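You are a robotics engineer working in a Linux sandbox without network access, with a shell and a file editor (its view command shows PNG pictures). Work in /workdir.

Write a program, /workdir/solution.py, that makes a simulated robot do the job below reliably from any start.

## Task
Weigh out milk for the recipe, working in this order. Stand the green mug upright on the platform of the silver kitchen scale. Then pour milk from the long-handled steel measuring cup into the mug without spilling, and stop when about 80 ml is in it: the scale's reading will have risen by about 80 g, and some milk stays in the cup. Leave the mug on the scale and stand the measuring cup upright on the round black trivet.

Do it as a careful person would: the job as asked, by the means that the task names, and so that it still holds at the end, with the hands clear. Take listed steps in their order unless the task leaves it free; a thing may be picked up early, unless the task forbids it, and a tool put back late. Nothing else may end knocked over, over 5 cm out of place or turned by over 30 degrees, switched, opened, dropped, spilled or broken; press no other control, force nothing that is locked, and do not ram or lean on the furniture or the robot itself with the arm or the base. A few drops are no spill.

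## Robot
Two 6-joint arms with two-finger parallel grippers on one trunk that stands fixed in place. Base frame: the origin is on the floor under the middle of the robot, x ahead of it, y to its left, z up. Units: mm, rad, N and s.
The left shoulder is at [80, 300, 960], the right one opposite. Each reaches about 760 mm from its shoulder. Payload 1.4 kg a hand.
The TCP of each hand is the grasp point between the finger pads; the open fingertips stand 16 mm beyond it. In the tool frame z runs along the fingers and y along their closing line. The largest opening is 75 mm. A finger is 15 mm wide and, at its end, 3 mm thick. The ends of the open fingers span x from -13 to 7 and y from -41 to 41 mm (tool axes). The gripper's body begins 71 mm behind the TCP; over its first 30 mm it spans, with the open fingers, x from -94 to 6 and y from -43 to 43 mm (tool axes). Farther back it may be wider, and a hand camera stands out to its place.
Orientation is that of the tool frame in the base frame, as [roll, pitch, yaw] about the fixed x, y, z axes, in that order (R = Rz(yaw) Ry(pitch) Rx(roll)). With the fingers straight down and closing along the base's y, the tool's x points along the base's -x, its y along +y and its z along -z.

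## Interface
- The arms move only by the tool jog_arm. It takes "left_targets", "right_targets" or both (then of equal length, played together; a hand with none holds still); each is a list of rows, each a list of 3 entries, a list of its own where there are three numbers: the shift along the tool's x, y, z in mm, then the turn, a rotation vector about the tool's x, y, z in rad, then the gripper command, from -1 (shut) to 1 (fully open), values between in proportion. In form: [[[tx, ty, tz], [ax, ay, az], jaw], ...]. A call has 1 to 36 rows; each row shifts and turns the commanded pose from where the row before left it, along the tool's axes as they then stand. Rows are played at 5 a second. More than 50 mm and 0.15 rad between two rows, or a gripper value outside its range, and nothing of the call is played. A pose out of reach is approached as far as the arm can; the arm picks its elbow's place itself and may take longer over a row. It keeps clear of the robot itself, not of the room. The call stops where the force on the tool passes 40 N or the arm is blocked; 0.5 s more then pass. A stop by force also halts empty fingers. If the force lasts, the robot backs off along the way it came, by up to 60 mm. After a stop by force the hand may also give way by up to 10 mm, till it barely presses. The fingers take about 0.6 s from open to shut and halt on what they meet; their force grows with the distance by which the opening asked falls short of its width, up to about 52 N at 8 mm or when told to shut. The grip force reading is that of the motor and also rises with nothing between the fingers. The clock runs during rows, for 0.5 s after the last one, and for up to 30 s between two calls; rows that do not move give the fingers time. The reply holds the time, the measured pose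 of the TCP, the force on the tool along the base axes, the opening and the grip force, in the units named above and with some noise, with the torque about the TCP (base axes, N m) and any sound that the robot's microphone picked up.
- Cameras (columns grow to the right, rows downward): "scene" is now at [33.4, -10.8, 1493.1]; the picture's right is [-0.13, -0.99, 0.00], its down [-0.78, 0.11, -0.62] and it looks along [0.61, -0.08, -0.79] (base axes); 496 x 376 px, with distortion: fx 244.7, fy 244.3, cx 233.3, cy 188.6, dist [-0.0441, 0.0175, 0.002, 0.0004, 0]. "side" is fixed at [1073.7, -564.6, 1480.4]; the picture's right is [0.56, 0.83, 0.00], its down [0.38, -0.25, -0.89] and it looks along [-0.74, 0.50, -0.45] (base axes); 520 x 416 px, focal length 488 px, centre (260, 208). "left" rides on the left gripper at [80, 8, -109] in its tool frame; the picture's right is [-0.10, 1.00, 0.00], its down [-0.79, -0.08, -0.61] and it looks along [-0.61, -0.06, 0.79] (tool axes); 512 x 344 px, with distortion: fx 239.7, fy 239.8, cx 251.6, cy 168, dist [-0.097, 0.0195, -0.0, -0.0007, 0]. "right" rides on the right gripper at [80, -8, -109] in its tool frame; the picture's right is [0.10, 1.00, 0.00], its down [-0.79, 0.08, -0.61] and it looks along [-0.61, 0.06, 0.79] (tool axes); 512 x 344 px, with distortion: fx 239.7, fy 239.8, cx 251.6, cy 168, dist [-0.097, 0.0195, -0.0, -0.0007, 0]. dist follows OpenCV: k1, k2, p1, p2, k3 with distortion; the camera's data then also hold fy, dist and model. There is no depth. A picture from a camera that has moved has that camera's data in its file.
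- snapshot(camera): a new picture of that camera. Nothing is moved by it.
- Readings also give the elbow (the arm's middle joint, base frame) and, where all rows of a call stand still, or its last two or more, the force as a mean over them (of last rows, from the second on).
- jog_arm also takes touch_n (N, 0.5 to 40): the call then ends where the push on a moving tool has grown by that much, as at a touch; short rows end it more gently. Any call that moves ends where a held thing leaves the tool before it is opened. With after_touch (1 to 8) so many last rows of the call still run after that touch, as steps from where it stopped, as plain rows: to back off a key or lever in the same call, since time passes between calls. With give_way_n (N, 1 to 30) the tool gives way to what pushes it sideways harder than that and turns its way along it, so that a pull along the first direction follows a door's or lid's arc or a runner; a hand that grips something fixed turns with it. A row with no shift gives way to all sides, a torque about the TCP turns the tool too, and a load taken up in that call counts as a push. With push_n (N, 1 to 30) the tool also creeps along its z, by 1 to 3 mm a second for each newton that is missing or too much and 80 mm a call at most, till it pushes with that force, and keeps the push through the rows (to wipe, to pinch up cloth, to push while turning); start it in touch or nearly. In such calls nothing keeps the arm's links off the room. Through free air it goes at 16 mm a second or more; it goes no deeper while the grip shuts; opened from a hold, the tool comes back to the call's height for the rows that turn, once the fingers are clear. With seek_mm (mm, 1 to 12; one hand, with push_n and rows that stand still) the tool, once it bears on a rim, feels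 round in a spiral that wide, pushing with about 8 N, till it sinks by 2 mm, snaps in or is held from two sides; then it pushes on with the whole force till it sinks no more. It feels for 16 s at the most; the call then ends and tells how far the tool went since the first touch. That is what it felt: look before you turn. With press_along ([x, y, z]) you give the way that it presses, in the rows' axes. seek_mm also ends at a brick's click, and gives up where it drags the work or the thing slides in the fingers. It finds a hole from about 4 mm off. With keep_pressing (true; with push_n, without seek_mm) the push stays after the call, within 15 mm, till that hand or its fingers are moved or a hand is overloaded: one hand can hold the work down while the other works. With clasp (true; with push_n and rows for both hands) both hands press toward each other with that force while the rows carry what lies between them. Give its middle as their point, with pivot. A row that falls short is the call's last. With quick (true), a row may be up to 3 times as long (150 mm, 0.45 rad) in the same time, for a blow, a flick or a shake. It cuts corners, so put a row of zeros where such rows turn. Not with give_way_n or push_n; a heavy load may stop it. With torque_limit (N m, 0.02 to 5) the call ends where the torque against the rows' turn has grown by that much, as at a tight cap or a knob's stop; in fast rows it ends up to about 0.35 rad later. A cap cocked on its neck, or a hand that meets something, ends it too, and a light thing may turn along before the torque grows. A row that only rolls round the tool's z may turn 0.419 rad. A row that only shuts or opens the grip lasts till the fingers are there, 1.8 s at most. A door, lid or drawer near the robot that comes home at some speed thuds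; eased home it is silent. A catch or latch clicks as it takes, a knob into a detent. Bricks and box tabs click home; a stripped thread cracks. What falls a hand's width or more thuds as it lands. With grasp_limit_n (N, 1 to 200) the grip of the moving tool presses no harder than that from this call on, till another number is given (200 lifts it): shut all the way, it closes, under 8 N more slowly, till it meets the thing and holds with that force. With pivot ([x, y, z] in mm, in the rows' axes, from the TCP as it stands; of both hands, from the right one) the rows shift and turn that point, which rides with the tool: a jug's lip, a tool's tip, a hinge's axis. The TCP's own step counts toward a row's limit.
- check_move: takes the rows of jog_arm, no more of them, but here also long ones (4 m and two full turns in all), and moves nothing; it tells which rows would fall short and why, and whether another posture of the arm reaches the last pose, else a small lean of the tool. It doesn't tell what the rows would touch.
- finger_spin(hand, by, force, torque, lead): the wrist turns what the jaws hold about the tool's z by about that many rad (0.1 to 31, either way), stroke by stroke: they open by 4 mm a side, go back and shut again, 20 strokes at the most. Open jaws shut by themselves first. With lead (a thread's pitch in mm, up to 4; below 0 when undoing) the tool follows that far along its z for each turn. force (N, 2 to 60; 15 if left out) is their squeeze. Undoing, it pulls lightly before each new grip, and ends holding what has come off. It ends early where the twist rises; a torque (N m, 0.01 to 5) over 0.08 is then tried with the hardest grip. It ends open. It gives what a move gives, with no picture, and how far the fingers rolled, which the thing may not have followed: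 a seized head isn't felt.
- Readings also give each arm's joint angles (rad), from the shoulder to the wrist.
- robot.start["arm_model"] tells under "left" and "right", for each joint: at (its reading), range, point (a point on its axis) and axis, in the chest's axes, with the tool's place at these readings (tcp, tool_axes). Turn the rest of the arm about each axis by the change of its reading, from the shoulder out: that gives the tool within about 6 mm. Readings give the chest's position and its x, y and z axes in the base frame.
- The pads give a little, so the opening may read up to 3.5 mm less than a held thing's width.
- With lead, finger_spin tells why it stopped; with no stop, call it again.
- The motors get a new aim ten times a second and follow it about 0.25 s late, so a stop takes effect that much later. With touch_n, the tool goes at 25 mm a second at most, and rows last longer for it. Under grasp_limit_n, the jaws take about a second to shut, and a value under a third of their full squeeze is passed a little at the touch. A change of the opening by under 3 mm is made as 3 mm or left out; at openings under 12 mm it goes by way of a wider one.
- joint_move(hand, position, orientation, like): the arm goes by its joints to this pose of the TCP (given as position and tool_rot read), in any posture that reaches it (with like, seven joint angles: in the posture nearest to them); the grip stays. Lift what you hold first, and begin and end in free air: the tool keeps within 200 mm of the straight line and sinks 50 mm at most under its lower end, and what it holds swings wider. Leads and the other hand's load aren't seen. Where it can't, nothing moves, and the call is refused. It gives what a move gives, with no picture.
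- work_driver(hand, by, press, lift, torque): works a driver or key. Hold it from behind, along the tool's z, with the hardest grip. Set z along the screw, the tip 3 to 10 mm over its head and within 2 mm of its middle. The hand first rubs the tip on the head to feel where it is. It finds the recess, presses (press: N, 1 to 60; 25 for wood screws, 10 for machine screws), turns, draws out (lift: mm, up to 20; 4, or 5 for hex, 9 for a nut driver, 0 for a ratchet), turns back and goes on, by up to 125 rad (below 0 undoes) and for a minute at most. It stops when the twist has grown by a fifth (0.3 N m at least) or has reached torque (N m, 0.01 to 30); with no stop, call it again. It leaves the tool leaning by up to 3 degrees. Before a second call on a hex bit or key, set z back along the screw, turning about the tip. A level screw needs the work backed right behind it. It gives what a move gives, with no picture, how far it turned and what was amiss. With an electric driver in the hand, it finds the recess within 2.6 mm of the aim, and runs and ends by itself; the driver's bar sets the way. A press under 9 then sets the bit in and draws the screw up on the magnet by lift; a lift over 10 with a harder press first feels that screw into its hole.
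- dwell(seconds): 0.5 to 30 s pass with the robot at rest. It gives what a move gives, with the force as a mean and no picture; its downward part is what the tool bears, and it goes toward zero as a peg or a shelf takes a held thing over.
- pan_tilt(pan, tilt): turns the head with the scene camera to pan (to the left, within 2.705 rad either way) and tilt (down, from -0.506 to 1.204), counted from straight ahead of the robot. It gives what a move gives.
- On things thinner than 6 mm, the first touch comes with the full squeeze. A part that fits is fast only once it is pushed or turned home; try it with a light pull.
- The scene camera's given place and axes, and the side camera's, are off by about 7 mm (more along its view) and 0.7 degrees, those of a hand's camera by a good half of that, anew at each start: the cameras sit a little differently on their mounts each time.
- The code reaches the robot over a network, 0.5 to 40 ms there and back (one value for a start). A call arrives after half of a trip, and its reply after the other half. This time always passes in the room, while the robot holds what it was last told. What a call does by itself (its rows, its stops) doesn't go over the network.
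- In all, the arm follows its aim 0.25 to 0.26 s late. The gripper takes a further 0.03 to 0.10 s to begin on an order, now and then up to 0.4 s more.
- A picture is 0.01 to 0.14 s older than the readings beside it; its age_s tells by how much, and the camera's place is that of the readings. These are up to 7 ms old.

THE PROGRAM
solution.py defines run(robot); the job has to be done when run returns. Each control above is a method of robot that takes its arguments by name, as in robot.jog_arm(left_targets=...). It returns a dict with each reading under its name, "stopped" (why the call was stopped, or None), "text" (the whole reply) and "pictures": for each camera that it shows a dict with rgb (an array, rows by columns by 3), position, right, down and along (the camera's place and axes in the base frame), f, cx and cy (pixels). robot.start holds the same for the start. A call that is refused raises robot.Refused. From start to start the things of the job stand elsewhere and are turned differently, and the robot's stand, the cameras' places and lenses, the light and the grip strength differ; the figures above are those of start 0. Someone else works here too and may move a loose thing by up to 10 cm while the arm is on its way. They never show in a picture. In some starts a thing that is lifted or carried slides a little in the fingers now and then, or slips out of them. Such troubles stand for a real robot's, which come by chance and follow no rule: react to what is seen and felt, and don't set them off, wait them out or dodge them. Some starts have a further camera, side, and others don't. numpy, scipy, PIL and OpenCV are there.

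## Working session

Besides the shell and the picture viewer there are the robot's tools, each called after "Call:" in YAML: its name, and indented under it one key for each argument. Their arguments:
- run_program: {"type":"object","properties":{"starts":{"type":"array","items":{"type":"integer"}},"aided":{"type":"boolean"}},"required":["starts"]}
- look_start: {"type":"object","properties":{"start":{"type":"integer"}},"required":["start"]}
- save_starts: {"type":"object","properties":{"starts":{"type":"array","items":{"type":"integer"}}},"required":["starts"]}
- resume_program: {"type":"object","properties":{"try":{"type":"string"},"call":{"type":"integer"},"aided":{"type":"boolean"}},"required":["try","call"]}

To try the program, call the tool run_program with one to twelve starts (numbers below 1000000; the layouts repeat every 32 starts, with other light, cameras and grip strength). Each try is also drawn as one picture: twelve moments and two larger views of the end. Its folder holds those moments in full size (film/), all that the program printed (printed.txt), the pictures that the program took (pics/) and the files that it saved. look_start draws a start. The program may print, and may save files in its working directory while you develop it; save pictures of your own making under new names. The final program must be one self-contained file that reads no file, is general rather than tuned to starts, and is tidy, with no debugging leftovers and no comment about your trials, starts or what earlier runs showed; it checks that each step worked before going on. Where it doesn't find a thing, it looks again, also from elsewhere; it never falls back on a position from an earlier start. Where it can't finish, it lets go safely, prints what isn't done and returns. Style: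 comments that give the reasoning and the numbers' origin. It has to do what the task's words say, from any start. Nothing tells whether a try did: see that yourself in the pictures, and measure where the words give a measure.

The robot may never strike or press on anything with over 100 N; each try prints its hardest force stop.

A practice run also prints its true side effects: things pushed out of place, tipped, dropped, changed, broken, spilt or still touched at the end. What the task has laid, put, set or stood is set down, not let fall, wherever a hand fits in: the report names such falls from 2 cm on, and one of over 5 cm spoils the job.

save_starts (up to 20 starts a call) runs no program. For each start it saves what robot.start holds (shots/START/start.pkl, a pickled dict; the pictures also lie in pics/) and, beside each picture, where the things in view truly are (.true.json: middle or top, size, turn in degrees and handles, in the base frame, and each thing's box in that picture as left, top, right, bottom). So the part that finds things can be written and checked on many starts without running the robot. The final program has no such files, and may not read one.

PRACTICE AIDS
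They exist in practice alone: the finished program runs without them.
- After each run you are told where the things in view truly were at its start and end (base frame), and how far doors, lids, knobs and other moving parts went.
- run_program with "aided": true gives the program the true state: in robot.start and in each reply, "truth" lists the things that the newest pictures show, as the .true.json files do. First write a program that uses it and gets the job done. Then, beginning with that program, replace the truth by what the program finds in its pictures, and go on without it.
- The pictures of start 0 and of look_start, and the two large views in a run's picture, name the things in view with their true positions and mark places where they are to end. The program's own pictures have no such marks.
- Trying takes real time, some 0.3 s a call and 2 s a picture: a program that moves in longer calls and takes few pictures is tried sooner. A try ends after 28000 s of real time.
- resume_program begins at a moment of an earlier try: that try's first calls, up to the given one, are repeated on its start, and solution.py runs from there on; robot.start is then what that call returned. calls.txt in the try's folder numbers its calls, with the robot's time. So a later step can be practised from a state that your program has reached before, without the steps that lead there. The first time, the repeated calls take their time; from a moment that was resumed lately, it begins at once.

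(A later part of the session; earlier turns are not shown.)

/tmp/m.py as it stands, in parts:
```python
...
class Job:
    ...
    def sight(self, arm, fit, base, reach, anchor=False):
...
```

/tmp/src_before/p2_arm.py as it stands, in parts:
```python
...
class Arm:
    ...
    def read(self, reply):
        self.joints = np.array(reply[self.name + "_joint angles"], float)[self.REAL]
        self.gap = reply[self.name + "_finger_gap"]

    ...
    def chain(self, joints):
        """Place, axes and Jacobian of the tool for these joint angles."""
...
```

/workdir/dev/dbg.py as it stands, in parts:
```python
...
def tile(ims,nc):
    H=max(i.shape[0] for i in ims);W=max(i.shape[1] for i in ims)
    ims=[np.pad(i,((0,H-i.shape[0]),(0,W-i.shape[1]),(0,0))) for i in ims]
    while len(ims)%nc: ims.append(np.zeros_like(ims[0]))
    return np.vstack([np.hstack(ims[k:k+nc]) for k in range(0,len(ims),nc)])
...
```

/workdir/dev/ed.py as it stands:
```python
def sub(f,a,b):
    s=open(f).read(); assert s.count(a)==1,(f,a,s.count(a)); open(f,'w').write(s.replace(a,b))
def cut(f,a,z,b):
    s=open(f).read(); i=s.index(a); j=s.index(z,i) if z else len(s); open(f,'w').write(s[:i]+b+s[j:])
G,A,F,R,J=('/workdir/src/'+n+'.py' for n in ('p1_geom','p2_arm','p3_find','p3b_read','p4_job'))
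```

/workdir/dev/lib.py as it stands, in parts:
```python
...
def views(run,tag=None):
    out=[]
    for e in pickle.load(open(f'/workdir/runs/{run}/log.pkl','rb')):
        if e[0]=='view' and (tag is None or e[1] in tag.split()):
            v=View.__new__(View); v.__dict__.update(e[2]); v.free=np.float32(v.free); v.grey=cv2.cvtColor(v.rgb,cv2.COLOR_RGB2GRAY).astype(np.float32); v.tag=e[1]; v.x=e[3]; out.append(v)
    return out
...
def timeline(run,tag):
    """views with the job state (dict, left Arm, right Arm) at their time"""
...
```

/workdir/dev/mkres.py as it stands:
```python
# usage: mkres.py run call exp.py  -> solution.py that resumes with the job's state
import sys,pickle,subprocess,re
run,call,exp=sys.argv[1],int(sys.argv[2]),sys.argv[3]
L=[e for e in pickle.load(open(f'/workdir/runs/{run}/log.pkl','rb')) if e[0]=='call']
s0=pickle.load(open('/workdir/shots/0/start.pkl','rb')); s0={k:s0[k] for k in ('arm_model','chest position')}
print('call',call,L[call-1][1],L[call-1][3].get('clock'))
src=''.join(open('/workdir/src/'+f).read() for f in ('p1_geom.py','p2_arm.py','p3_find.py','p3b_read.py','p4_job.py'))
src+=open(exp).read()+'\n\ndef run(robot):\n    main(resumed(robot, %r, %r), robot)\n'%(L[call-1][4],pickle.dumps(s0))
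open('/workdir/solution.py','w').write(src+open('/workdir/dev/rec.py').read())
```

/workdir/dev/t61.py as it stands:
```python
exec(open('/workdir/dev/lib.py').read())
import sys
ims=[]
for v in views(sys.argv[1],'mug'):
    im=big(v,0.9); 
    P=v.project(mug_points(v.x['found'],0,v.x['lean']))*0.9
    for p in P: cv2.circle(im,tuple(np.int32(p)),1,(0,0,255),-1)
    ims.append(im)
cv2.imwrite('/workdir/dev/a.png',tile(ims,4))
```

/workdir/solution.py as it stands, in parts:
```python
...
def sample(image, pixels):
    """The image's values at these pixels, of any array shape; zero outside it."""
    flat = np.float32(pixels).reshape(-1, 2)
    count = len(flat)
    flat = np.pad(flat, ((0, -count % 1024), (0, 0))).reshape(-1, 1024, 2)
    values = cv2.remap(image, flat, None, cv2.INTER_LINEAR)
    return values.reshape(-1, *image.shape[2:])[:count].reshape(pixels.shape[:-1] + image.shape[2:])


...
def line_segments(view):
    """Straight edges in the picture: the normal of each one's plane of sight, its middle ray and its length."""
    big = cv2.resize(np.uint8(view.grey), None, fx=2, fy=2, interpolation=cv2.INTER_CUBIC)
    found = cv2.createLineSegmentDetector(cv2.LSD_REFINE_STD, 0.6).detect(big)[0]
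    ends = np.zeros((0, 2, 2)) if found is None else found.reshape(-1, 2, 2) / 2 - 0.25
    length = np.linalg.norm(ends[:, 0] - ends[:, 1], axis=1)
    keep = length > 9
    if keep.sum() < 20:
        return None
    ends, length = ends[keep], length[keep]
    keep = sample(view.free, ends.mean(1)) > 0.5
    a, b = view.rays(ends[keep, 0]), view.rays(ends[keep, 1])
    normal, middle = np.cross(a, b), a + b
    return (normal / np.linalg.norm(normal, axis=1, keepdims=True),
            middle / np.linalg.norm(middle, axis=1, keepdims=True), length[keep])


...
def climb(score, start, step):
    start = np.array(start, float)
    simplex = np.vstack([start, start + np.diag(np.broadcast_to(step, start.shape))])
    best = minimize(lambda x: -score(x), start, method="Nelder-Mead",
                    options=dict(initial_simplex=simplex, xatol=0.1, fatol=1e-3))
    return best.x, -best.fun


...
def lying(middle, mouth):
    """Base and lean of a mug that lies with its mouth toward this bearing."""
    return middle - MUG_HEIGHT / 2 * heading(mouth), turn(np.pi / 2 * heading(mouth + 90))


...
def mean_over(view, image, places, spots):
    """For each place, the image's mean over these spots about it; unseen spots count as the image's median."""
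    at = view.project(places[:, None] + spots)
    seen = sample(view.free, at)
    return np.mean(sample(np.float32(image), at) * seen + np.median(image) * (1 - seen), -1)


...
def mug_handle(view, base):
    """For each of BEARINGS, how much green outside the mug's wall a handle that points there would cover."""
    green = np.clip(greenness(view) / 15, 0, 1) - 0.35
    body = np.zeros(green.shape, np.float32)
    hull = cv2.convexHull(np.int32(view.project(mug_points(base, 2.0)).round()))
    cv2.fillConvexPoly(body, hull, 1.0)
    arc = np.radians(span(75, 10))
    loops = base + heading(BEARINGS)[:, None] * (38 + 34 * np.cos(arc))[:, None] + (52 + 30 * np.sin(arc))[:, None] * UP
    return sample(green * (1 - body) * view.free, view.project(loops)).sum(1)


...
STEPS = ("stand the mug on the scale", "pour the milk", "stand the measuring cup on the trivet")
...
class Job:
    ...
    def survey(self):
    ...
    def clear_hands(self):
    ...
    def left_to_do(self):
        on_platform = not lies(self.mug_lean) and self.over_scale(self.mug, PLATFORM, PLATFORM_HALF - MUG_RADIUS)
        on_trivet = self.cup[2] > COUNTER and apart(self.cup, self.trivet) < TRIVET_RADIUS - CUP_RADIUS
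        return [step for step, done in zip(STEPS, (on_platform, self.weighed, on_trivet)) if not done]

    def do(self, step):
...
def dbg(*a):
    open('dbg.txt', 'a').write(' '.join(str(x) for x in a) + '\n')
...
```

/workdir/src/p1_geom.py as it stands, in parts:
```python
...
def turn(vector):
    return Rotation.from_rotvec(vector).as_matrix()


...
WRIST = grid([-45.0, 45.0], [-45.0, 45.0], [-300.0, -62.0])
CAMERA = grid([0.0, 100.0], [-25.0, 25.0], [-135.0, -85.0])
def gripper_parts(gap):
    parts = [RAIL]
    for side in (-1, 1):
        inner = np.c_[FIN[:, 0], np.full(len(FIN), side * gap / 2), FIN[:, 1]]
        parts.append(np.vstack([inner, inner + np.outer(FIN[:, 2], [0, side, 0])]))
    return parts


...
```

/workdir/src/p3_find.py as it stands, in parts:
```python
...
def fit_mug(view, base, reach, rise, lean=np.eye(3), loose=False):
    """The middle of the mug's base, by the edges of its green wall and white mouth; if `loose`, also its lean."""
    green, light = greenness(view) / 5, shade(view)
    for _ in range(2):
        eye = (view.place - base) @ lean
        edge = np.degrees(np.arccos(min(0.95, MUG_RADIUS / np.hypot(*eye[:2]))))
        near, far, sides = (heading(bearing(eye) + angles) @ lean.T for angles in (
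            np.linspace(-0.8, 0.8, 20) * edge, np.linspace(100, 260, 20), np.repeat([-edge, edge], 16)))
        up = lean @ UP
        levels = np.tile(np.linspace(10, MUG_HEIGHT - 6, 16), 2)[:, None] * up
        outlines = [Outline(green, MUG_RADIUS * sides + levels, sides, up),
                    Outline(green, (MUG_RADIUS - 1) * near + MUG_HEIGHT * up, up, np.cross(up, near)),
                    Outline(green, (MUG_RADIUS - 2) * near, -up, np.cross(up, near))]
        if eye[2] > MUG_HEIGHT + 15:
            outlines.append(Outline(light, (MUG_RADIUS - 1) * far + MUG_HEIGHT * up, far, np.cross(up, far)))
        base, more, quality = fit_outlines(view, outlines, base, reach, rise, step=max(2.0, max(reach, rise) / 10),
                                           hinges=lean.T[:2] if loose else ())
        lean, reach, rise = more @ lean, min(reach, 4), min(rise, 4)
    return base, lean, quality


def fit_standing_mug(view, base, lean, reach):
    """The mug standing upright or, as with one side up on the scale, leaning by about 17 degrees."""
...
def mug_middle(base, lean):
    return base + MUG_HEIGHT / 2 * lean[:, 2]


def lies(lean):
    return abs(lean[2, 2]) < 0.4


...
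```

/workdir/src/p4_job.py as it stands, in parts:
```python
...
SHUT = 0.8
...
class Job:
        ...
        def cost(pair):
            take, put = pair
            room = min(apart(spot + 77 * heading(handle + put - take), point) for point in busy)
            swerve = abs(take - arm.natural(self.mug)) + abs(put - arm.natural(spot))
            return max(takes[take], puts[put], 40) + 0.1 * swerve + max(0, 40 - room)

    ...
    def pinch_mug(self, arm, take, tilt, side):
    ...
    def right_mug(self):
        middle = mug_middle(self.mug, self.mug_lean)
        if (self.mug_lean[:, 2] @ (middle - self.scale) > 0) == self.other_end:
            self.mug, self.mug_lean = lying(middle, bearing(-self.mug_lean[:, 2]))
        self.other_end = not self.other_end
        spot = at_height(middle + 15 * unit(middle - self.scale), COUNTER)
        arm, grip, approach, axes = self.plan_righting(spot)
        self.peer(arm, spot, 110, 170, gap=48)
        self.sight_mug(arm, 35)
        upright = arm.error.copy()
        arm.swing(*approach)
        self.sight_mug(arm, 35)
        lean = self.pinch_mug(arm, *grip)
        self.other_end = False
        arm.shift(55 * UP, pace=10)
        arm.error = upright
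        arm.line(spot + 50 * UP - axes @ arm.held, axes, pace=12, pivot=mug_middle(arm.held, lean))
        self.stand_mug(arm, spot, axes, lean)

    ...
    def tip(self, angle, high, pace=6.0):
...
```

View /workdir/dev/a.png

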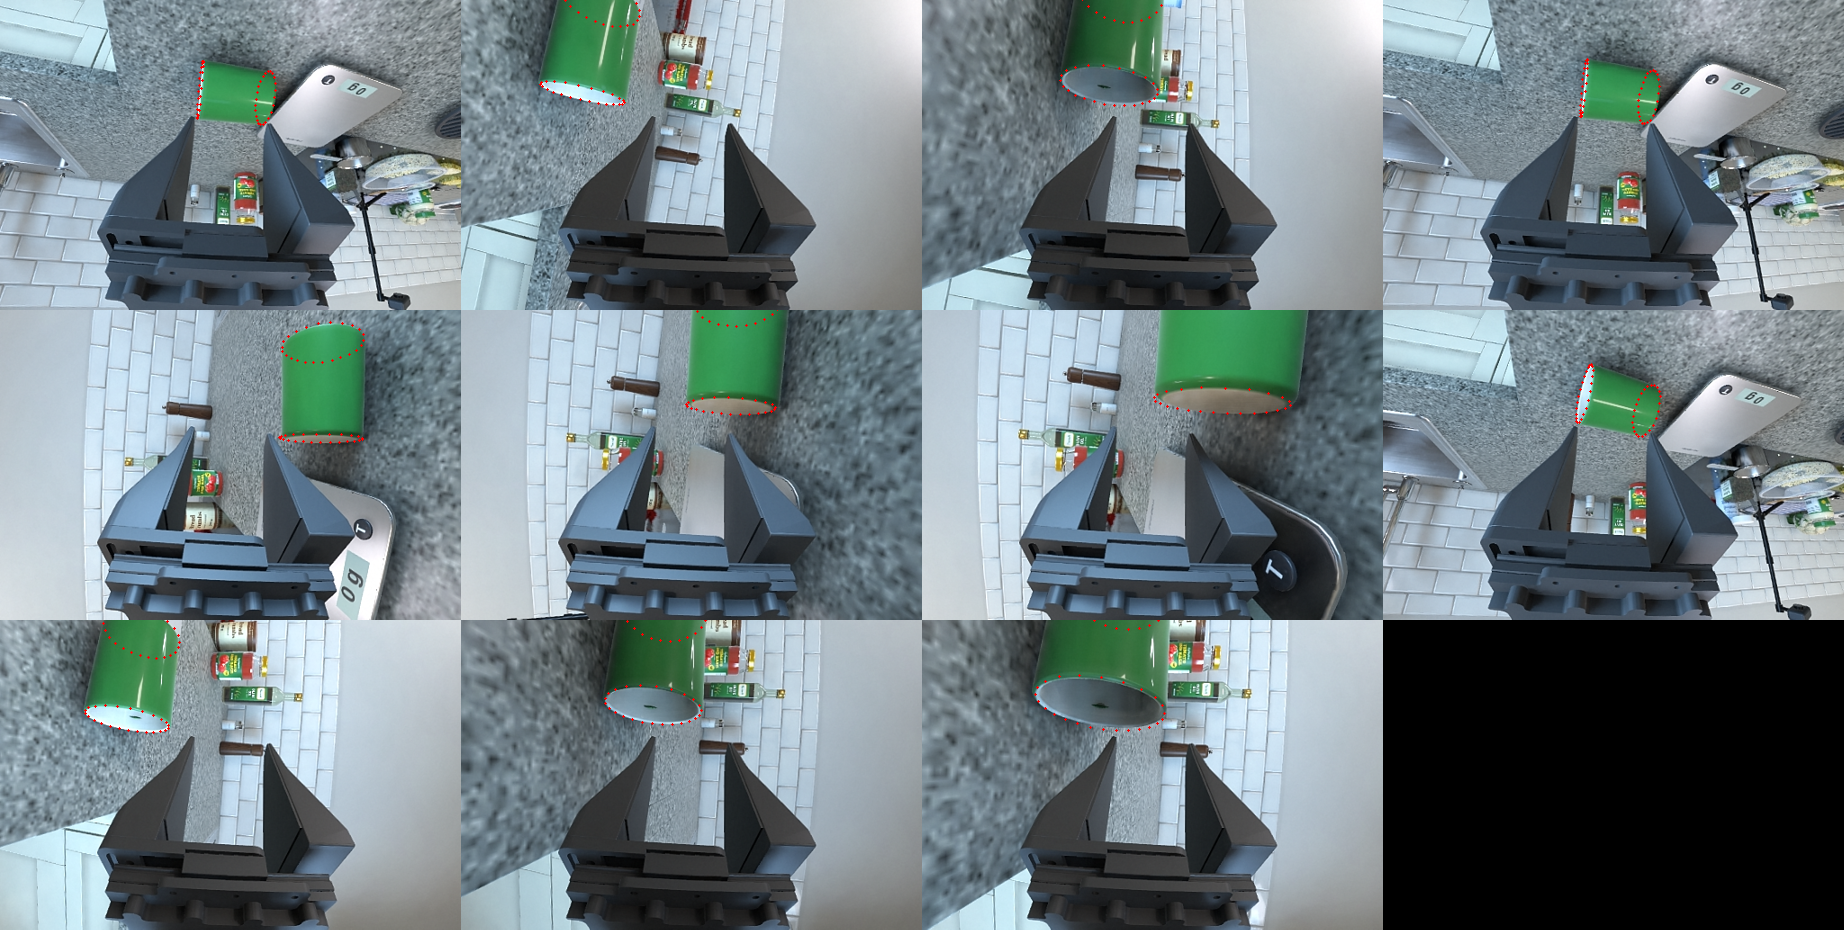

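```bash
cd /workdir && cat > /tmp/e3.py <<'EOF'
exec(open('/workdir/dev/ed.py').read())
sub(F,"MUG_HEIGHT * up, far, np.cross(up, far)))","MUG_HEIGHT * up, far, np.cross(up, far), lies(lean)))")
sub(J,"        self.other_end = not self.other_end\n","")
sub(J,'''        lean = self.pinch_mug(arm, *grip)
        self.other_end = False
''','''        try:
            lean = self.pinch_mug(arm, *grip)
        finally:
            self.other_end ^= arm.gap < SHUT
''')
EOF
python3 /tmp/e3.py; cat > dev/t62.py <<'EOF'
exec(open('/workdir/dev/lib.py').read())
import sys
for v in views('039_start1','mug'):
    b,l,q=fit_standing_mug(v,v.x['found']+[3,-3,2],v.x['lean'],12); print(b-v.x['found'],'%.2f'%q)
EOF
python3 dev/t62.py; grep -n "" runs/037_start51/dbg.txt | grep -E "TROUBLE|TODO|held|gap" | head; sed -n 22,30p runs/037_start51/calls.txt | cut -c1-100
```

```text
[-0.01  0.58  0.07] 0.96
[-0.47 -0.07  0.25] 0.89
[-3.4   1.16 -0.82] 0.71
[ 1.28  0.64 -0.9 ] 0.97
[ 0.05  0.03 -0.09] 0.86
[-2.   -0.08  0.45] 0.72
[-2.38 -0.32  0.1 ] 0.65
[ 0.14  0.04 -0.08] 0.95
[ 0.11  0.04 -0.03] 0.90
[-1.05  1.36 -1.51] 0.71
[-4.28  1.34 -0.86] 0.78
7:TODO ['stand the mug ', 'pour the milk', 'stand the meas'] 8
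18:gap 9.5
19:held 9.2 [ 3.  -3.3 -0.6] 3 0.87
20:STOP 22 stopped in row 20 (right hand): the held thing left the tool; the commanded pose is now the measured one
21:TROUBLE the right arm was stopped: stopped in row 20 (right hand): the held thing left the tool; the commanded pose is now the measured one 22
28:TODO ['stand the mug ', 'pour the milk', 'stand the meas'] 32
33:TROUBLE the mug is not where it was 36
40:TODO ['stand the mug ', 'pour the milk', 'stand the meas'] 45
45:TROUBLE the mug is not where it was 49
52:TODO ['stand the mug ', 'pour the milk', 'stand the meas'] 58
22 46.7 s jog_arm
23 47.5 s jog_arm
24 49.0 s jog_arm
25 51.5 s jog_arm
26 57.7 s jog_arm
27 58.8 s pan_tilt
28 58.8 s snapshot
29 61.2 s pan_tilt
30 61.3 s snapshot
```

```bash
cd /workdir && cat > src/expG.py <<'EOF'
def main(job, robot):
    job.other_end = False
    for arm in (job.left, job.right): arm.way_out = None
    for k in range(4):
        try:
            job.clear_hands(); job.survey(); steps = job.left_to_do(); dbg('TODO', steps, robot.n)
            if steps[0] != STEPS[0]: break
            job.do(steps[0])
        except Trouble as t: dbg('TROUBLE', t)
EOF
python3 dev/mkres.py 037_start51 26 src/expG.py && python3 -m py_compile solution.py
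```

```text
call 26 jog_arm 57.7
```

Call:
resume_program:
  try: "037_start51"
  call: 26

```text
start 51: the program ran to its end; ended at 197 s after 71 calls; force stops 0; side effects: none; picture: runs/040_start51/film.png
truly, at the start (base frame, mm): mug middle [449.0, -174.0, 947.0], turned 99.0 degrees; kitchen scale pan top [638.0, -50.0, 918.0], turned -90.0 degrees; measuring cup middle [709.0, 73.0, 926.0], turned -90.0 degrees; trivet top [498.0, 184.0, 918.0], turned 22.0 degrees; trivet middle [498.0, 184.0, 909.0], turned 22.0 degrees; kitchen scale tare button middle [534.0, -105.0, 919.0], slid to -0.0 (shut 0.0, open 2.0); top right drawer unit drawer middle [609.0, -200.0, 781.0], slid to 0.0 (shut 0.0, open 475.0); right base cupboard door middle [409.0, 201.0, 511.0], turned to 0.0 degrees (shut 0.0, open 108.0); kitchen scale middle [620.0, -50.0, 909.0], turned -90.0 degrees; second right drawer unit drawer middle [609.0, -200.0, 637.0], slid to 0.0 (shut 0.0, open 475.0)
truly, at the end (base frame, mm): mug middle [629.0, -82.0, 965.0], turned -97.0 degrees; kitchen scale pan top [638.0, -50.0, 918.0], turned -90.0 degrees; measuring cup middle [709.0, 73.0, 926.0], turned -90.0 degrees; trivet top [498.0, 184.0, 918.0], turned 22.0 degrees; trivet middle [498.0, 184.0, 909.0], turned 22.0 degrees
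truly, parts that move: kitchen scale tare button slides from 0 (shut) to 2 (open) mm: -0 at the start, -0 to -0 on the way, -0 at the end; top right drawer unit drawer slides from 0 (shut) to 475 (open) mm: 0 at the start, 0 to 0 on the way, 0 at the end; right base cupboard door turns from 0 (shut) to 108 (open) degrees: 0 at the start, 0 to 0 on the way, 0 at the end; second right drawer unit drawer slides from 0 (shut) to 475 (open) mm: 0 at the start, 0 to 0 on the way, 0 at the end
```

```bash
cd /workdir && cat runs/040_start51/dbg.txt | cut -c1-140 | grep -v "^ sq\|^down\|^  trivet\|^  cup\|^  scale"
```

```text
  mug [ 520.1 -232.5  900. ] 0.44
  lying [ 507.8 -182.8  936.2] [ -8.7 -99.5   5.8] 0.94
TODO ['stand the mug on the scale', 'pour the milk', 'stand the measuring cup on the trivet'] 4
righting right mouth -95 slant 75 tilt 46
mug r [ 9.6 -5.2 -4.4] lean 88 0.89
mug r [ -4.3 -27.4  12.5] lean 90 0.12
TROUBLE the mug is not where it was
  mug [ 534.4 -339.6  900. ] 0.48
  lying [ 515.5 -271.4  935.7] [  0.3 -99.8   6.8] 0.92
TODO ['stand the mug on the scale', 'pour the milk', 'stand the measuring cup on the trivet'] 13
righting right mouth -90 slant 55 tilt 46
mug r [14.4 -8.9 -3.7] lean 88 0.88
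mug r [-6.   2.1  3.7] lean 89 0.88
mug r [ 0.3 -0.8  1.8] lean 88 0.73
mug r [-0.9 -1.5  2.3] lean 89 0.76
at mug [-0.  -0.7 -1.3]
gap 8.4
held 8.1 [ 3.2 -0.2 -1.8] 2 0.85
low [ 1.1 -1.3  2.6]
  mug [ 503.8 -328.1  900. ] 0.74
TODO ['stand the mug on the scale', 'pour the milk', 'stand the measuring cup on the trivet'] 42
scale r [11.9 -1.  -3.9] 0.82
mug r [-1.7 -5.4  2.5] lean 0 0.87
plan right handle -125 take -4 put 23 final -97 34 55 55
mug r [ 0.   1.7 -0.2] lean 0 0.78
mug r [-1.1 -1.  -0. ] lean 0 0.69
at mug [-0.2  0.3 -1.7]
gap 10.4
held 10.1 [ 5.9 -1.8  1.8] 2 0.83
held 10.1 [-0.1  0.7  0.2] 3 0.84
low [ 1.9 -1.  10.4]
  mug [642.4 -66.9 900. ] 0.86
TODO ['pour the milk', 'stand the measuring cup on the trivet'] 71
```

```bash
cd /workdir && python3 dev/t61.py 040_start51 && ls runs/040_start51/film | head -20; head -42 runs/040_start51/calls.txt | tail -18 | tr '\n' ';'; python3 - <<'EOF'
import cv2,numpy as np
a=cv2.imread('/workdir/dev/a.png')[:310,:1383]; f=cv2.imread('/workdir/runs/040_start51/film.png')[:400]
cv2.imwrite('/workdir/dev/a.png',np.vstack([a[:,:1280],f]))
EOF
```

```text
00_0s.png
01_21s.png
02_37s.png
03_60s.png
04_74s.png
05_90s.png
06_102s.png
07_126s.png
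08_142s.png
09_161s.png
10_186s.png
11_197s.png
25 51.5 s jog_arm;26 57.7 s jog_arm;27 58.4 s jog_arm;28 59.2 s jog_arm;29 60.2 s pan_tilt;30 60.2 s snapshot;31 66.9 s jog_arm;32 66.9 s snapshot;33 74.4 s jog_arm;34 74.4 s snapshot;35 75.6 s jog_arm;36 77.1 s jog_arm;37 82.9 s jog_arm;38 83.9 s pan_tilt;39 83.9 s snapshot;40 90.2 s jog_arm;41 90.3 s snapshot;42 95.7 s jog_arm;
```

View /workdir/dev/a.png

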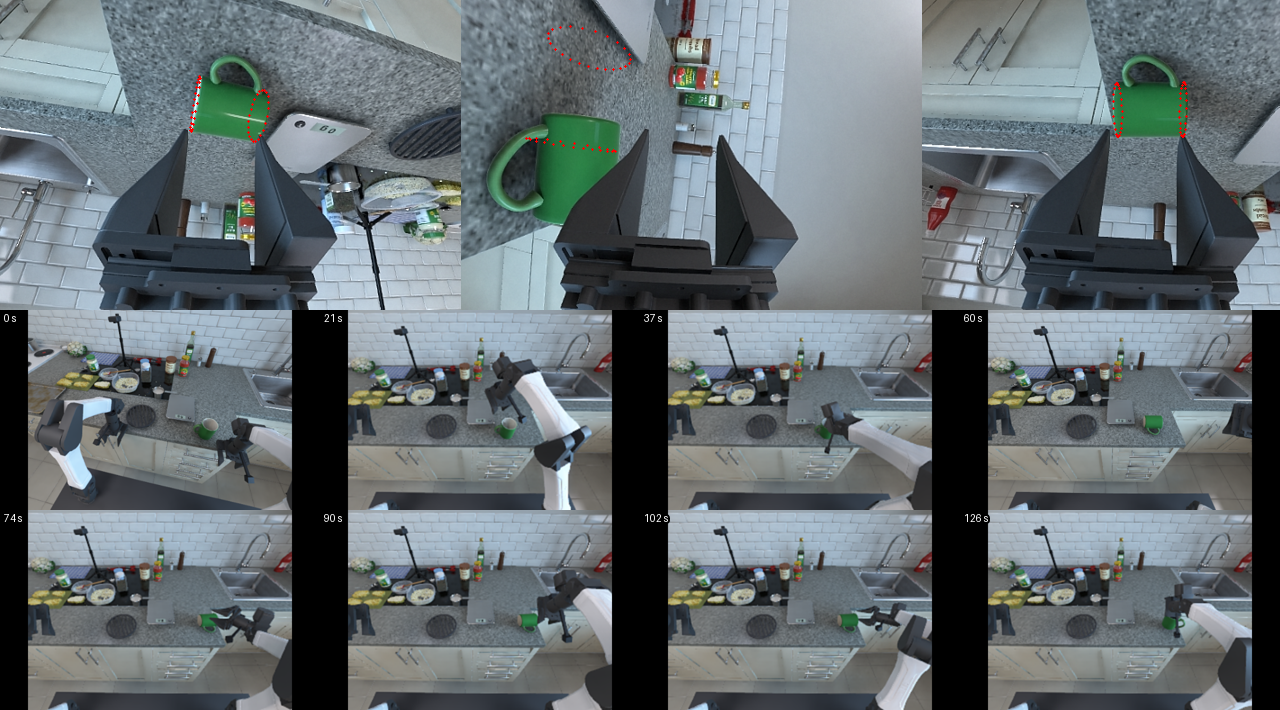

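```bash
cd /workdir && cat > dev/t63.py <<'EOF'
exec(open('/workdir/dev/lib.py').read())
run='040_start51'
vs=timeline(run,'mug'); v=vs[0]; arm=v.R; mid=mug_middle(v.x['found'],v.x['lean']); print(mid)
L=[e for e in pickle.load(open(f'/workdir/runs/{run}/log.pkl','rb')) if e[0]=='call']
e=L[33-26-1]; print(e[1], e[3]['text'][:300])
p,A,_=arm.chain(arm.told); q=arm.told
for sh,tw,jaw in e[2]['right_targets']:
    p=p+A@sh; A=A@turn(tw)
    P=np.vstack([p+np.vstack([part,(part[:,None]+part[None]).reshape(-1,3)/2])@A.T for part in gripper_parts(48)+[WRIST,CAMERA]])
    d=np.linalg.norm((P-mid)[:,:2],axis=1); print(np.round(p), 'low %.0f'%P[:,2].min(),'over mug', np.round(P[d<70,2].min()) if (d<70).any() else None)
EOF
python3 dev/t63.py | awk 'NR<4||NR%3==0'
```

```text
[ 514.96 -235.33  933.67]
jog_arm clock: 74.4
left_position: [278.9, 420.2, 1151.9]
left_wrist_torque: [0.01, -0.02, 0.01]
left_joint angles: [-0.597, -0.333, 0.0, 1.482, 1.318, 1.361, -0.258]
[ 391. -254. 1064.] low 1047 over mug 1145.0
[ 403. -252. 1057.] low 1038 over mug 1123.0
[ 424. -248. 1048.] low 1025 over mug 1088.0
[ 448. -246. 1040.] low 1013 over mug 1015.0
[ 471. -249. 1036.] low 1007 over mug 1007.0
[ 486. -259. 1038.] low 1006 over mug 1006.0
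[ 489. -272. 1042.] low 1010 over mug 1010.0
[ 482. -285. 1046.] low 1016 over mug 1016.0
[ 471. -296. 1050.] low 1011 over mug 1019.0
[ 462. -302. 1051.] low 1005 over mug 1071.0
[ 458. -304. 1052.] low 1003 over mug 1073.0
```

```bash
cd /workdir && cp -r src src_bak4 && grep -l "left hand): the held" runs/*/dbg.txt | tr '\n' ' '; cat > src/p1_geom.py <<'EOF'
"""Weigh out milk: the mug onto the scale, 80 g of milk into it, the measuring cup onto the trivet.

The head camera finds the four things. The arms' readings are some millimetres and degrees off, so each hand steers
by its own camera: the room's straight edges give its true turn, and the thing that it works on its true place.
The left hand pours while the right hand's camera watches the cup over the mug and reads the scale's display.
The work goes in rounds: each begins with free hands and a fresh look, and does the first step that is still open.

Lengths are in mm, in the base frame. Bearings, tilts and rolls are in degrees, joint angles and rotation vectors
in rad. A thing's place is the middle of its base, and its lean the rotation from upright. The quality of a fit is
about the share of the outline that the picture shows: 0.6 to 1 on the thing itself, far less on anything else.
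"""
import itertools

import cv2
import numpy as np
from scipy.optimize import least_squares, minimize
from scipy.spatial.transform import Rotation

# ---------------------------------------------------------------------------------------------------- Geometry

UP = np.array([0.0, 0.0, 1.0])


def turn(vector):
    return Rotation.from_rotvec(vector).as_matrix()


def turn_of(matrix):
    return Rotation.from_matrix(matrix).as_rotvec()


def unit(vectors):
    return vectors / (np.linalg.norm(vectors, axis=-1, keepdims=True) + 1e-12)


def heading(degrees):
    """The level unit vector of a bearing."""
    a = np.radians(degrees)
    return np.stack([np.cos(a), np.sin(a), np.zeros_like(a)], -1)


def bearing(vector):
    return float(np.degrees(np.arctan2(vector[1], vector[0])))


def wrap(degrees):
    return (degrees + 180.0) % 360.0 - 180.0


def at_height(point, z):
    return np.array([point[0], point[1], z], float)


def apart(a, b):
    """The distance between two points as seen from above."""
    return float(np.hypot(a[0] - b[0], a[1] - b[1]))


def tool(yaw, tilt, roll):
    """Tool axes: the fingers lean by `tilt` from straight down toward the bearing `yaw`.

    With no roll the camera is under the hand; a roll of 90 brings it to the hand's left.
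    """
    yaw, tilt, roll = np.radians([yaw, tilt, roll])
    return turn(UP * yaw) @ turn([0, -tilt, 0]) @ np.diag([-1.0, 1.0, -1.0]) @ turn(UP * roll)


def grid(*axes):
    """All combinations of these values, one a row."""
    return np.stack(np.meshgrid(*axes, indexing="ij"), -1).reshape(-1, len(axes))


def span(half, step):
    """Steps from -half to half."""
    count = int(round(half / step))
    return np.arange(-count, count + 1) * float(step)


def ring(radius, count=72):
    return radius * heading(np.arange(count) * 360.0 / count)


def rounded_box(half, radius, step=7.0):
    """Points along a level rectangle with round corners, and the outward direction at each."""
    points, outward = [], []
    for side in range(4):
        normal, along = heading(90.0 * side), heading(90.0 * side + 90)
        out, wide = half[side % 2], half[1 - side % 2] - radius
        straight = np.tile(normal, (len(span(wide, step)), 1)), span(wide, step)
        corner = heading(90.0 * side + np.array([22.0, 45.0, 68.0])), np.full(3, wide)
        for normals, places in (straight, corner):
            points.append((out - radius) * normal + places[:, None] * along + radius * normals)
            outward.append(normals)
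    return np.vstack(points), np.vstack(outward)


# ---------------------------------------------------------------------------------------------------- Pictures

class View:
    """One picture with its camera. `free` is zero where something known blocks the sight."""

    def __init__(self, picture):
        self.rgb = np.asarray(picture["rgb"])
        self.grey = cv2.cvtColor(self.rgb, cv2.COLOR_RGB2GRAY).astype(np.float32)
        self.free = np.ones(self.grey.shape, np.float32)
        self.place = np.array(picture["position"], float)
        axes = np.array([picture["right"], picture["down"], picture["along"]], float).T
        self.axes = Rotation.from_matrix(axes).as_matrix()
        self.focal = np.array([picture["f"], picture.get("fy", picture["f"])], float)
        self.middle = np.array([picture["cx"], picture["cy"]], float)
        self.dist = np.array(picture.get("dist", np.zeros(5)), float)

    def project(self, points):
        """OpenCV's lens model, clipped so that points far outside the picture do not fold back into it."""
        local = (points - self.place) @ self.axes
        depth = np.maximum(local[..., 2], 1e-3)
        x, y = local[..., 0] / depth, local[..., 1] / depth
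        k1, k2, p1, p2, k3 = self.dist
        r2 = np.minimum(x * x + y * y, 3.0)
        gain = 1 + r2 * (k1 + r2 * (k2 + r2 * k3))
        x, y = np.clip(x, -9, 9), np.clip(y, -9, 9)
        u = x * gain + 2 * p1 * x * y + p2 * (r2 + 2 * x * x)
        v = y * gain + 2 * p2 * x * y + p1 * (r2 + 2 * y * y)
        return np.stack([u, v], -1) * self.focal + self.middle

    def rays(self, pixels):
        (fx, fy), (cx, cy) = self.focal, self.middle
        matrix = np.array([[fx, 0, cx], [0, fy, cy], [0, 0, 1]])
        flat = cv2.undistortPoints(np.array(pixels, float).reshape(-1, 1, 2), matrix, self.dist)[:, 0]
        return unit(np.c_[flat, np.ones(len(flat))] @ self.axes.T)

    def swing(self, rotation, about):
        self.place = about + rotation @ (self.place - about)
        self.axes = rotation @ self.axes

    def hide(self, points, margin):
        """Leave out of all fits what lies behind the hull of these points, and `margin` pixels around it."""
        points = points[(points - self.place) @ self.axes[:, 2] > 5]
        if len(points):
            hull = cv2.convexHull(np.int32(self.project(points)))
            cv2.fillConvexPoly(self.free, hull, 0.0)
            cv2.polylines(self.free, [hull], True, 0.0, 2 * margin)


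def shade(view):
    """Brightness by its square root, which evens out light and shadow; a step of 1 is a faint but real edge."""
    return np.sqrt(view.grey) / 0.6


def greenness(view):
    """Green beyond red and blue. The kitchen is mostly grey, so its median takes out colour cast and exposure."""
    colours = view.rgb / np.median(view.rgb[::4, ::4] / (view.grey[::4, ::4, None] + 1.0), (0, 1))
    red, green, blue = np.moveaxis(np.float32(colours), -1, 0)
    return (green - (red + blue) / 2) * 110 / np.median(view.grey)


def sample(image, pixels):
    """The image's values at these pixels, of any array shape; zero outside it."""
    flat = np.float32(pixels).reshape(-1, 2)
    count = len(flat)
    # remap takes fewer than 32768 rows and columns, so the list is folded.
    flat = np.pad(flat, ((0, -count % 1024), (0, 0))).reshape(-1, 1024, 2)
    values = cv2.remap(image, flat, None, cv2.INTER_LINEAR)
    return values.reshape(-1, *image.shape[2:])[:count].reshape(pixels.shape[:-1] + image.shape[2:])


def line_segments(view):
    """Straight edges in the picture: the normal of each one's plane of sight, its middle ray and its length."""
    # The detector misses thin lines such as the tiles' joints unless the picture is doubled.
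    big = cv2.resize(np.uint8(view.grey), None, fx=2, fy=2, interpolation=cv2.INTER_CUBIC)
    found = cv2.createLineSegmentDetector(cv2.LSD_REFINE_STD, 0.6).detect(big)[0]
    if found is None:
        return None
    ends = found.reshape(-1, 2, 2) / 2 - 0.25
    length = np.linalg.norm(ends[:, 0] - ends[:, 1], axis=1)
    used = (length > 9) & (sample(view.free, ends.mean(1)) > 0.5)
    if used.sum() < 10:
        return None
    a, b = view.rays(ends[used, 0]), view.rays(ends[used, 1])
    return unit(np.cross(a, b)), unit(a + b), length[used]


def square_up(view):
    """The small turn of the camera that makes the room's edges run along the base's axes, and its uncertainty.

    The robot stands square to the counter, whose edges, tiles and cupboard doors all run along those axes.
    """
    segments = line_segments(view)
    if segments is None:
        return np.zeros(3), np.inf
    normal, middle, length = segments

    def skew(turns):
        """The angle in the picture between each segment and each of the three axes."""
        axes = np.swapaxes(turn(turns), -1, -2)
        return (normal @ axes) / np.sqrt(np.maximum(1 - (middle @ axes) ** 2, 0.02))

    # A vote first, over a little more than the 6 degrees by which a hand's reading may be off.
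    turns = np.radians(grid(*[span(8, 1)] * 3))
    votes = np.exp(-0.5 * (np.abs(skew(turns)).min(-1) / 0.02) ** 2) @ np.minimum(length, 40)
    best = turns[votes.argmax()]
    # Then least squares on the segments that clearly follow one axis; their ends are good to a quarter pixel.
    sigma, rows = np.hypot(0.25 / length, 0.002), np.arange(len(length))
    for gate in (6, 4, 3):
        error = np.abs(skew(best))
        axis = error.argmin(1)
        used = (error[rows, axis] < gate * sigma + 0.005) & (np.sort(error, 1)[:, 1] > 0.05)
        fit = least_squares(lambda w: np.r_[(skew(w)[rows, axis] / sigma)[used], w / 0.05], best, loss="cauchy")
        best = fit.x
    return best, np.linalg.eigvalsh(fit.jac.T @ fit.jac + 1e-6 * np.eye(3)).min() ** -0.5


class Outline:
    """Edges of a thing, as points about its place, each with its outward side and the edge's direction.

    The image is to be higher inside the edge than outside, unless `either` allows both.
    """

    def __init__(self, image, points, outward, along=None, either=False):
        self.image, self.points, self.either = np.float32(image), points, either
        self.outward = np.broadcast_to(outward, points.shape)
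        self.along = np.cross(UP, self.outward) if along is None else np.broadcast_to(along, points.shape)

    def counter(self, view, about, blur):
        """A function that counts, for places of the thing near `about`, the points on an edge and those in sight."""
        smooth = cv2.GaussianBlur(self.image, (0, 0), blur)
        gradient = np.dstack([cv2.Sobel(smooth, cv2.CV_32F, 1, 0), cv2.Sobel(smooth, cv2.CV_32F, 0, 1)]) / 8 * blur
        pixels = view.project(about + self.points)
        normal = (view.project(about + self.points + unit(self.along)) - pixels)[:, ::-1] * [1, -1]
        outward = view.project(about + self.points + unit(self.outward)) - pixels
        normal = unit(normal) * np.sign(np.sum(normal * outward, 1, keepdims=True))

        def count(points):
            at = view.project(points)
            slope, seen = sample(gradient, at), sample(view.free, at)
            fall = -np.sum(slope * normal, -1)
            # tanh lets a faint edge count nearly as much as a strong one; speckle cancels out by its direction.
            if self.either:
                square = np.sum(slope * slope, -1) + 1e-6
                found = np.tanh(np.sqrt(square)) * (2 * fall * fall / square - 1)
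            else:
                found = np.tanh(fall)
            return np.sum(found * seen, -1), seen.sum(-1)
        return count


def climb(score, start):
    """The nearest maximum of a function of lengths, to a tenth of a millimetre, and its value."""
    simplex = np.vstack([start, start + 2.0 * np.eye(len(start))])
    best = minimize(lambda x: -score(x), start, method="Nelder-Mead",
                    options=dict(initial_simplex=simplex, xatol=0.1, fatol=1e-3))
    return best.x, -best.fun


def fit_outlines(view, outlines, guess, reach, rise, step=3.0, blurs=(3.0, 2.0, 1.0), hinges=()):
    """Place, turn and quality of the outlines where the picture has these edges.

    They slide on a grid by up to `reach` sideways and `rise` in height over a blurred picture, and are then refined
    on ever sharper ones, where they may also turn a little about the axes listed in `hinges`.
    """
    every = np.vstack([outline.points for outline in outlines])
    centre = every.mean(0)

    def scorer(about, blur):
        counts = [outline.counter(view, about, blur) for outline in outlines]

        def score(places, rotation=np.eye(3)):
            found, seen = np.sum([count(places[..., None, :] + centre + (outline.points - centre) @ rotation.T)
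                                  for count, outline in zip(counts, outlines)], 0)
            # Up to 40 % of the outline may be hidden at no cost.
            return found / np.maximum(seen, 0.6 * len(every))
        return score

    places = guess + grid(span(reach, step), span(reach, step), span(rise, step))
    coarse = scorer(guess, blurs[0])
    scores = np.concatenate([coarse(part) for part in np.array_split(places, len(places) // 2000 + 1)])
    # Turns are counted in hundredths of a radian, which move an outline about as much as a millimetre does.
    hinges = np.reshape(hinges, (-1, 3)) / 100
    state = np.r_[places[scores.argmax()], np.zeros(len(hinges))]
    free = (np.arange(len(state)) != 2) | (rise > 0)
    for blur in blurs[1:]:
        fine = scorer(state[:3], blur)

        def merit(values):
            state[free] = values
            return fine(state[:3], turn(state[3:] @ hinges)) - 1e-4 * state[3:] @ state[3:]
        state[free], quality = climb(merit, state[free])
    rotation = turn(state[3:] @ hinges)
    return state[:3] + centre - rotation @ centre, rotation, quality


def quality_of(fit):
    return fit[-1]
EOF
cat > src/p2_arm.py <<'EOF'


# ---------------------------------------------------------------------------------------------------- The arms

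# The hand in tool axes, from its data and its outline in its own camera. A finger is a triangular fin, given as
# x, z and thickness at its corners; the rail on which the fingers slide, the wrist and the camera are boxes.
FIN = np.array([[5, 16, 3], [-7, 16, 3], [-23, -9, 8], [-43, -28, 15], [-94, -47, 23], [-94, -62, 23],
                [10, -62, 23], [10, -47, 23]], float)
RAIL = grid([-94.0, 6.0], [-44.0, 44.0], [-83.0, -62.0])
WRIST = grid([-45.0, 45.0], [-45.0, 45.0], [-300.0, -62.0])
CAMERA = grid([0.0, 100.0], [-25.0, 25.0], [-135.0, -85.0])
# A finger's tip, back and inner edge as its camera sees them: corners, outward side and points per stretch.
FINGER_EDGES = ((np.array([[7, 0, 14.5], [7, 2.5, 14.5]]), [0, 0, 1], 4),
                (np.array([[7, 2.5, 14.5], [7, 7, -12], [7, 22, -50]]), [0, 1, 0], 12),
                (np.array([[-5.5, 0, 15.5], [-17.5, 0, 0], [-35, 0, -28]]), [0, -1, 0], 8))
SHUT = 0.8  # empty fingers read less than this; the thinnest thing held, the cup's handle, reads 2
NO_LOAD = 0.0, np.zeros(3)


class Trouble(Exception):
    """A step that could not be done."""


def gripper_parts(gap):
    parts = [RAIL]
    for side in (-1, 1):
        inner = np.c_[FIN[:, 0], np.full(len(FIN), side * gap / 2), FIN[:, 1]]
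        parts.append(np.vstack([inner, inner + np.outer(FIN[:, 2], [0, side, 0])]))
    return parts


def fit_fingers(view, place, axes, gap):
    """Where the TCP is by the dark outline of the two fingers."""
    edges = []
    for (corners, outward, count), side in itertools.product(FINGER_EDGES, (-1, 1)):
        for a, b in zip(corners, corners[1:]):
            edges += [np.array([point + [0, gap / 2, 0], outward, b - a]) * [1, side, 1] @ axes.T
                      for point in np.linspace(a, b, count + 2)[1:-1]]
    outline = Outline(-1.5 * shade(view), *np.swapaxes(edges, 0, 1))
    # The search covers three times the 4 mm by which a hand's camera is typically off.
    return fit_outlines(view, [outline], place, 13.5, 13.5, step=1.5, blurs=(2.0, 1.2, 0.8))


def stride(shift, twist):
    """The size of a step in mm; a turn counts as at 300 mm, near the ratio of a row's limits (50 mm, 0.15 rad)."""
    return max(np.linalg.norm(shift), 300 * np.linalg.norm(twist))


def eased(steps, least=1):
    """Fractions of a move along a half cosine, whose fastest step is 1/steps of the way."""
    count = max(least, int(np.ceil(np.pi / 2 * steps)))
    return (1 - np.cos(np.pi * np.arange(1, count + 1) / count)) / 2


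class Arm:
    """One arm, steered in its true pose: its readings plus the errors that its camera has shown.

    Moves are planned in joint angles. `goal` is what the joints are to read; `told` is what they are told, which
    lies beyond it by a `lead` against their friction and by their `bend` under the load.
    """

    REAL = [0, 1, 3, 4, 5, 6]  # the third of the seven readings has no joint and is always zero
    # From readings against commands: how far each joint stops short, how it hangs unloaded, and N mm per rad.
    FRICTION = np.radians([0.15, 0.45, 0.45, 0.4, 0.2, 0.3])
    SAG = np.radians([0.0, 0.1, 0.0, -0.1, 0.0, 0.0])
    STIFFNESS = 1000 * np.array([80.0, 70.0, 60.0, 12.0, 10.0, 10.0])
    # Variances of `error`, six joint offsets and a shift: together the stated 2 to 6 degrees and some millimetres.
    DOUBT = np.r_[np.radians([1.0, 1.0, 1.5, 2.0, 2.0, 2.0]), 6.0, 6.0, 6.0] ** 2
    LEVER = 200.0  # the hand's length, which weighs turns against shifts

    def __init__(self, robot, name):
        self.robot, self.name = robot, name
        model, chest = robot.start["arm_model"][name], np.array(robot.start["chest position"], float)
        self.at, self.limits, axes, points = (np.array(model[key], float)[self.REAL]
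                                              for key in ("at", "range", "axis", "point"))
        self.axes, self.points = unit(axes), points + chest
        self.cross = np.cross(np.eye(3), self.axes[:, None])
        self.tip = chest + model["tcp"], Rotation.from_matrix(np.transpose(model["tool_axes"])).as_matrix()
        self.error, self.jaw, self.sagging = np.zeros(9), 1.0, False
        # Of a held thing: its weight and where that acts, its base in tool axes, and the joint angles at which it
        # was taken. While the fingers are about a thing: the opening and the shift that free them.
        self.load, self.held, self.source, self.way_out = NO_LOAD, None, None, None
        self.read(robot.start)
        self.give_in()
        self.seat, self.seat_quality, self.picture = np.zeros(3), 0.6, robot.start.get("pictures", {}).get(name)
        if self.picture is not None:
            self.seat_camera()

    def read(self, reply):
        self.joints = np.array(reply[self.name + "_joint angles"], float)[self.REAL]
        self.gap = reply[self.name + "_finger_gap"]

    def give_in(self):
        """At the outset and after a stop, the commanded pose is the measured one."""
        self.goal, self.told, self.lead = self.joints.copy(), self.joints.copy(), -self.bend(self.joints)

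    # The arm's model

    def chain(self, joints):
        """Place, axes and Jacobian of the tool for these joint angles."""
        rotation, shift, axes, points = np.eye(3), np.zeros(3), [], []
        for angle, axis, point, cross in zip(joints - self.at, self.axes, self.points, self.cross):
            axes.append(rotation @ axis)
            points.append(rotation @ point + shift)
            rotation = rotation @ (np.eye(3) + np.sin(angle) * cross + (1 - np.cos(angle)) * cross @ cross)
            shift = points[-1] - rotation @ point
        place = rotation @ self.tip[0] + shift
        return place, rotation @ self.tip[1], np.c_[np.cross(axes, place - points), self.LEVER * np.array(axes)].T

    def bend(self, joints):
        """How far beyond these joint angles the springy joints have to be told to go, to bear the load."""
        weight, centre = self.load
        _, axes, jacobian = self.chain(joints)
        wrench = np.r_[weight * UP, np.cross(axes @ centre, weight * UP) / self.LEVER]
        return self.SAG + wrench @ jacobian / self.STIFFNESS

    def pose(self, joints=None):
        """The tool's true place and axes at these readings, or at the present ones."""
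        place, axes, _ = self.chain((self.joints if joints is None else joints) + self.error[:6])
        return place + self.error[6:], axes

    def lag(self):
        """How far the tool is above its goal."""
        return self.pose()[0][2] - self.pose(self.goal)[0][2]

    def natural(self, point):
        """The bearing of a point from the shoulder: the way that the hand points with a straight wrist."""
        return bearing(point - self.points[0])

    def bulk(self):
        """The hand and what it holds (a cylinder just larger than the cup), as corners of convex pieces."""
        place, axes = self.pose()
        parts = [place + part @ axes.T for part in gripper_parts(self.gap) + [WRIST, CAMERA]]
        if self.held is not None:
            parts.append(place + axes @ self.held + np.vstack([ring(42, 12), ring(42, 12) + 55 * UP]))
        return parts

    def miss(self, joints, place, axes):
        now, now_axes, jacobian = self.chain(joints + self.error[:6])
        return np.r_[place - now - self.error[6:], self.LEVER * turn_of(axes @ now_axes.T)], jacobian

    def bounds(self, margin):
        low, high = self.limits[:, 0] + margin, self.limits[:, 1] - margin
        low[2] = 0.4  # a straighter elbow has to turn ever faster for each millimetre more of reach
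        return low, high

    def seed(self, place):
        """A middling posture toward a place: elbow up and bent square, wrist straight."""
        return np.array([np.radians(self.natural(place)) * self.axes[0, 2], 0.3, 1.6, 0.3, 1.57, 0.0])

    def solve(self, place, axes, seed=None, margin=0.03):
        """Joint readings that bring the tool to this true pose, by damped Newton steps, or None."""
        joints = self.seed(place) if seed is None else seed
        for _ in range(40):
            miss, jacobian = self.miss(joints, place, axes)
            if np.linalg.norm(miss) < 0.1:
                return joints
            step = np.linalg.solve(jacobian.T @ jacobian + 25 * np.eye(6), jacobian.T @ miss)
            joints = np.clip(joints + step * min(1.0, 0.5 / np.abs(step).max()), *self.bounds(margin))
        return None

    def reach(self, place, axes, seed):
        """Like solve, but at a joint's limit the tool may be turned by up to 7 degrees from what was asked."""
        joints = self.solve(place, axes, seed, margin=0.015)
        if joints is None:
            weights = np.repeat([1.0, 0.05], 3)
            fit = least_squares(lambda q: weights * self.miss(q, place, axes)[0], np.clip(seed, *self.bounds(0.02)),
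                                bounds=self.bounds(0.015))
            dbg("slack", self.name, fit.fun)
            if np.linalg.norm(fit.fun) > weights[3] * self.LEVER * np.radians(7):
                raise Trouble("the %s arm cannot reach %s" % (self.name, np.round(place)))
            joints = fit.x
        return joints

    # Commands

    def order(self, control, **arguments):
        """Call one of the robot's controls. Gives why it stopped or was refused, else None."""
        try:
            reply = control(**arguments)
        except self.robot.Refused as refusal:
            return str(refusal)
        self.read(reply)
        return reply["stopped"] or ("out of reach" if "out of reach" in reply["text"] else None)

    def hop(self, joints):
        """One step by joint_move, which does not mind the arm hanging below its command."""
        self.told, (place, axes, _) = joints, self.chain(joints)
        return self.order(self.robot.joint_move, hand=self.name, position=place.tolist(),
                          orientation=Rotation.from_matrix(axes).as_euler("xyz").tolist(),
                          like=np.insert(joints, 2, 0.0).tolist())

    def jog(self, steps):
        """One call of jog_arm through these pairs of joint command and gripper command."""
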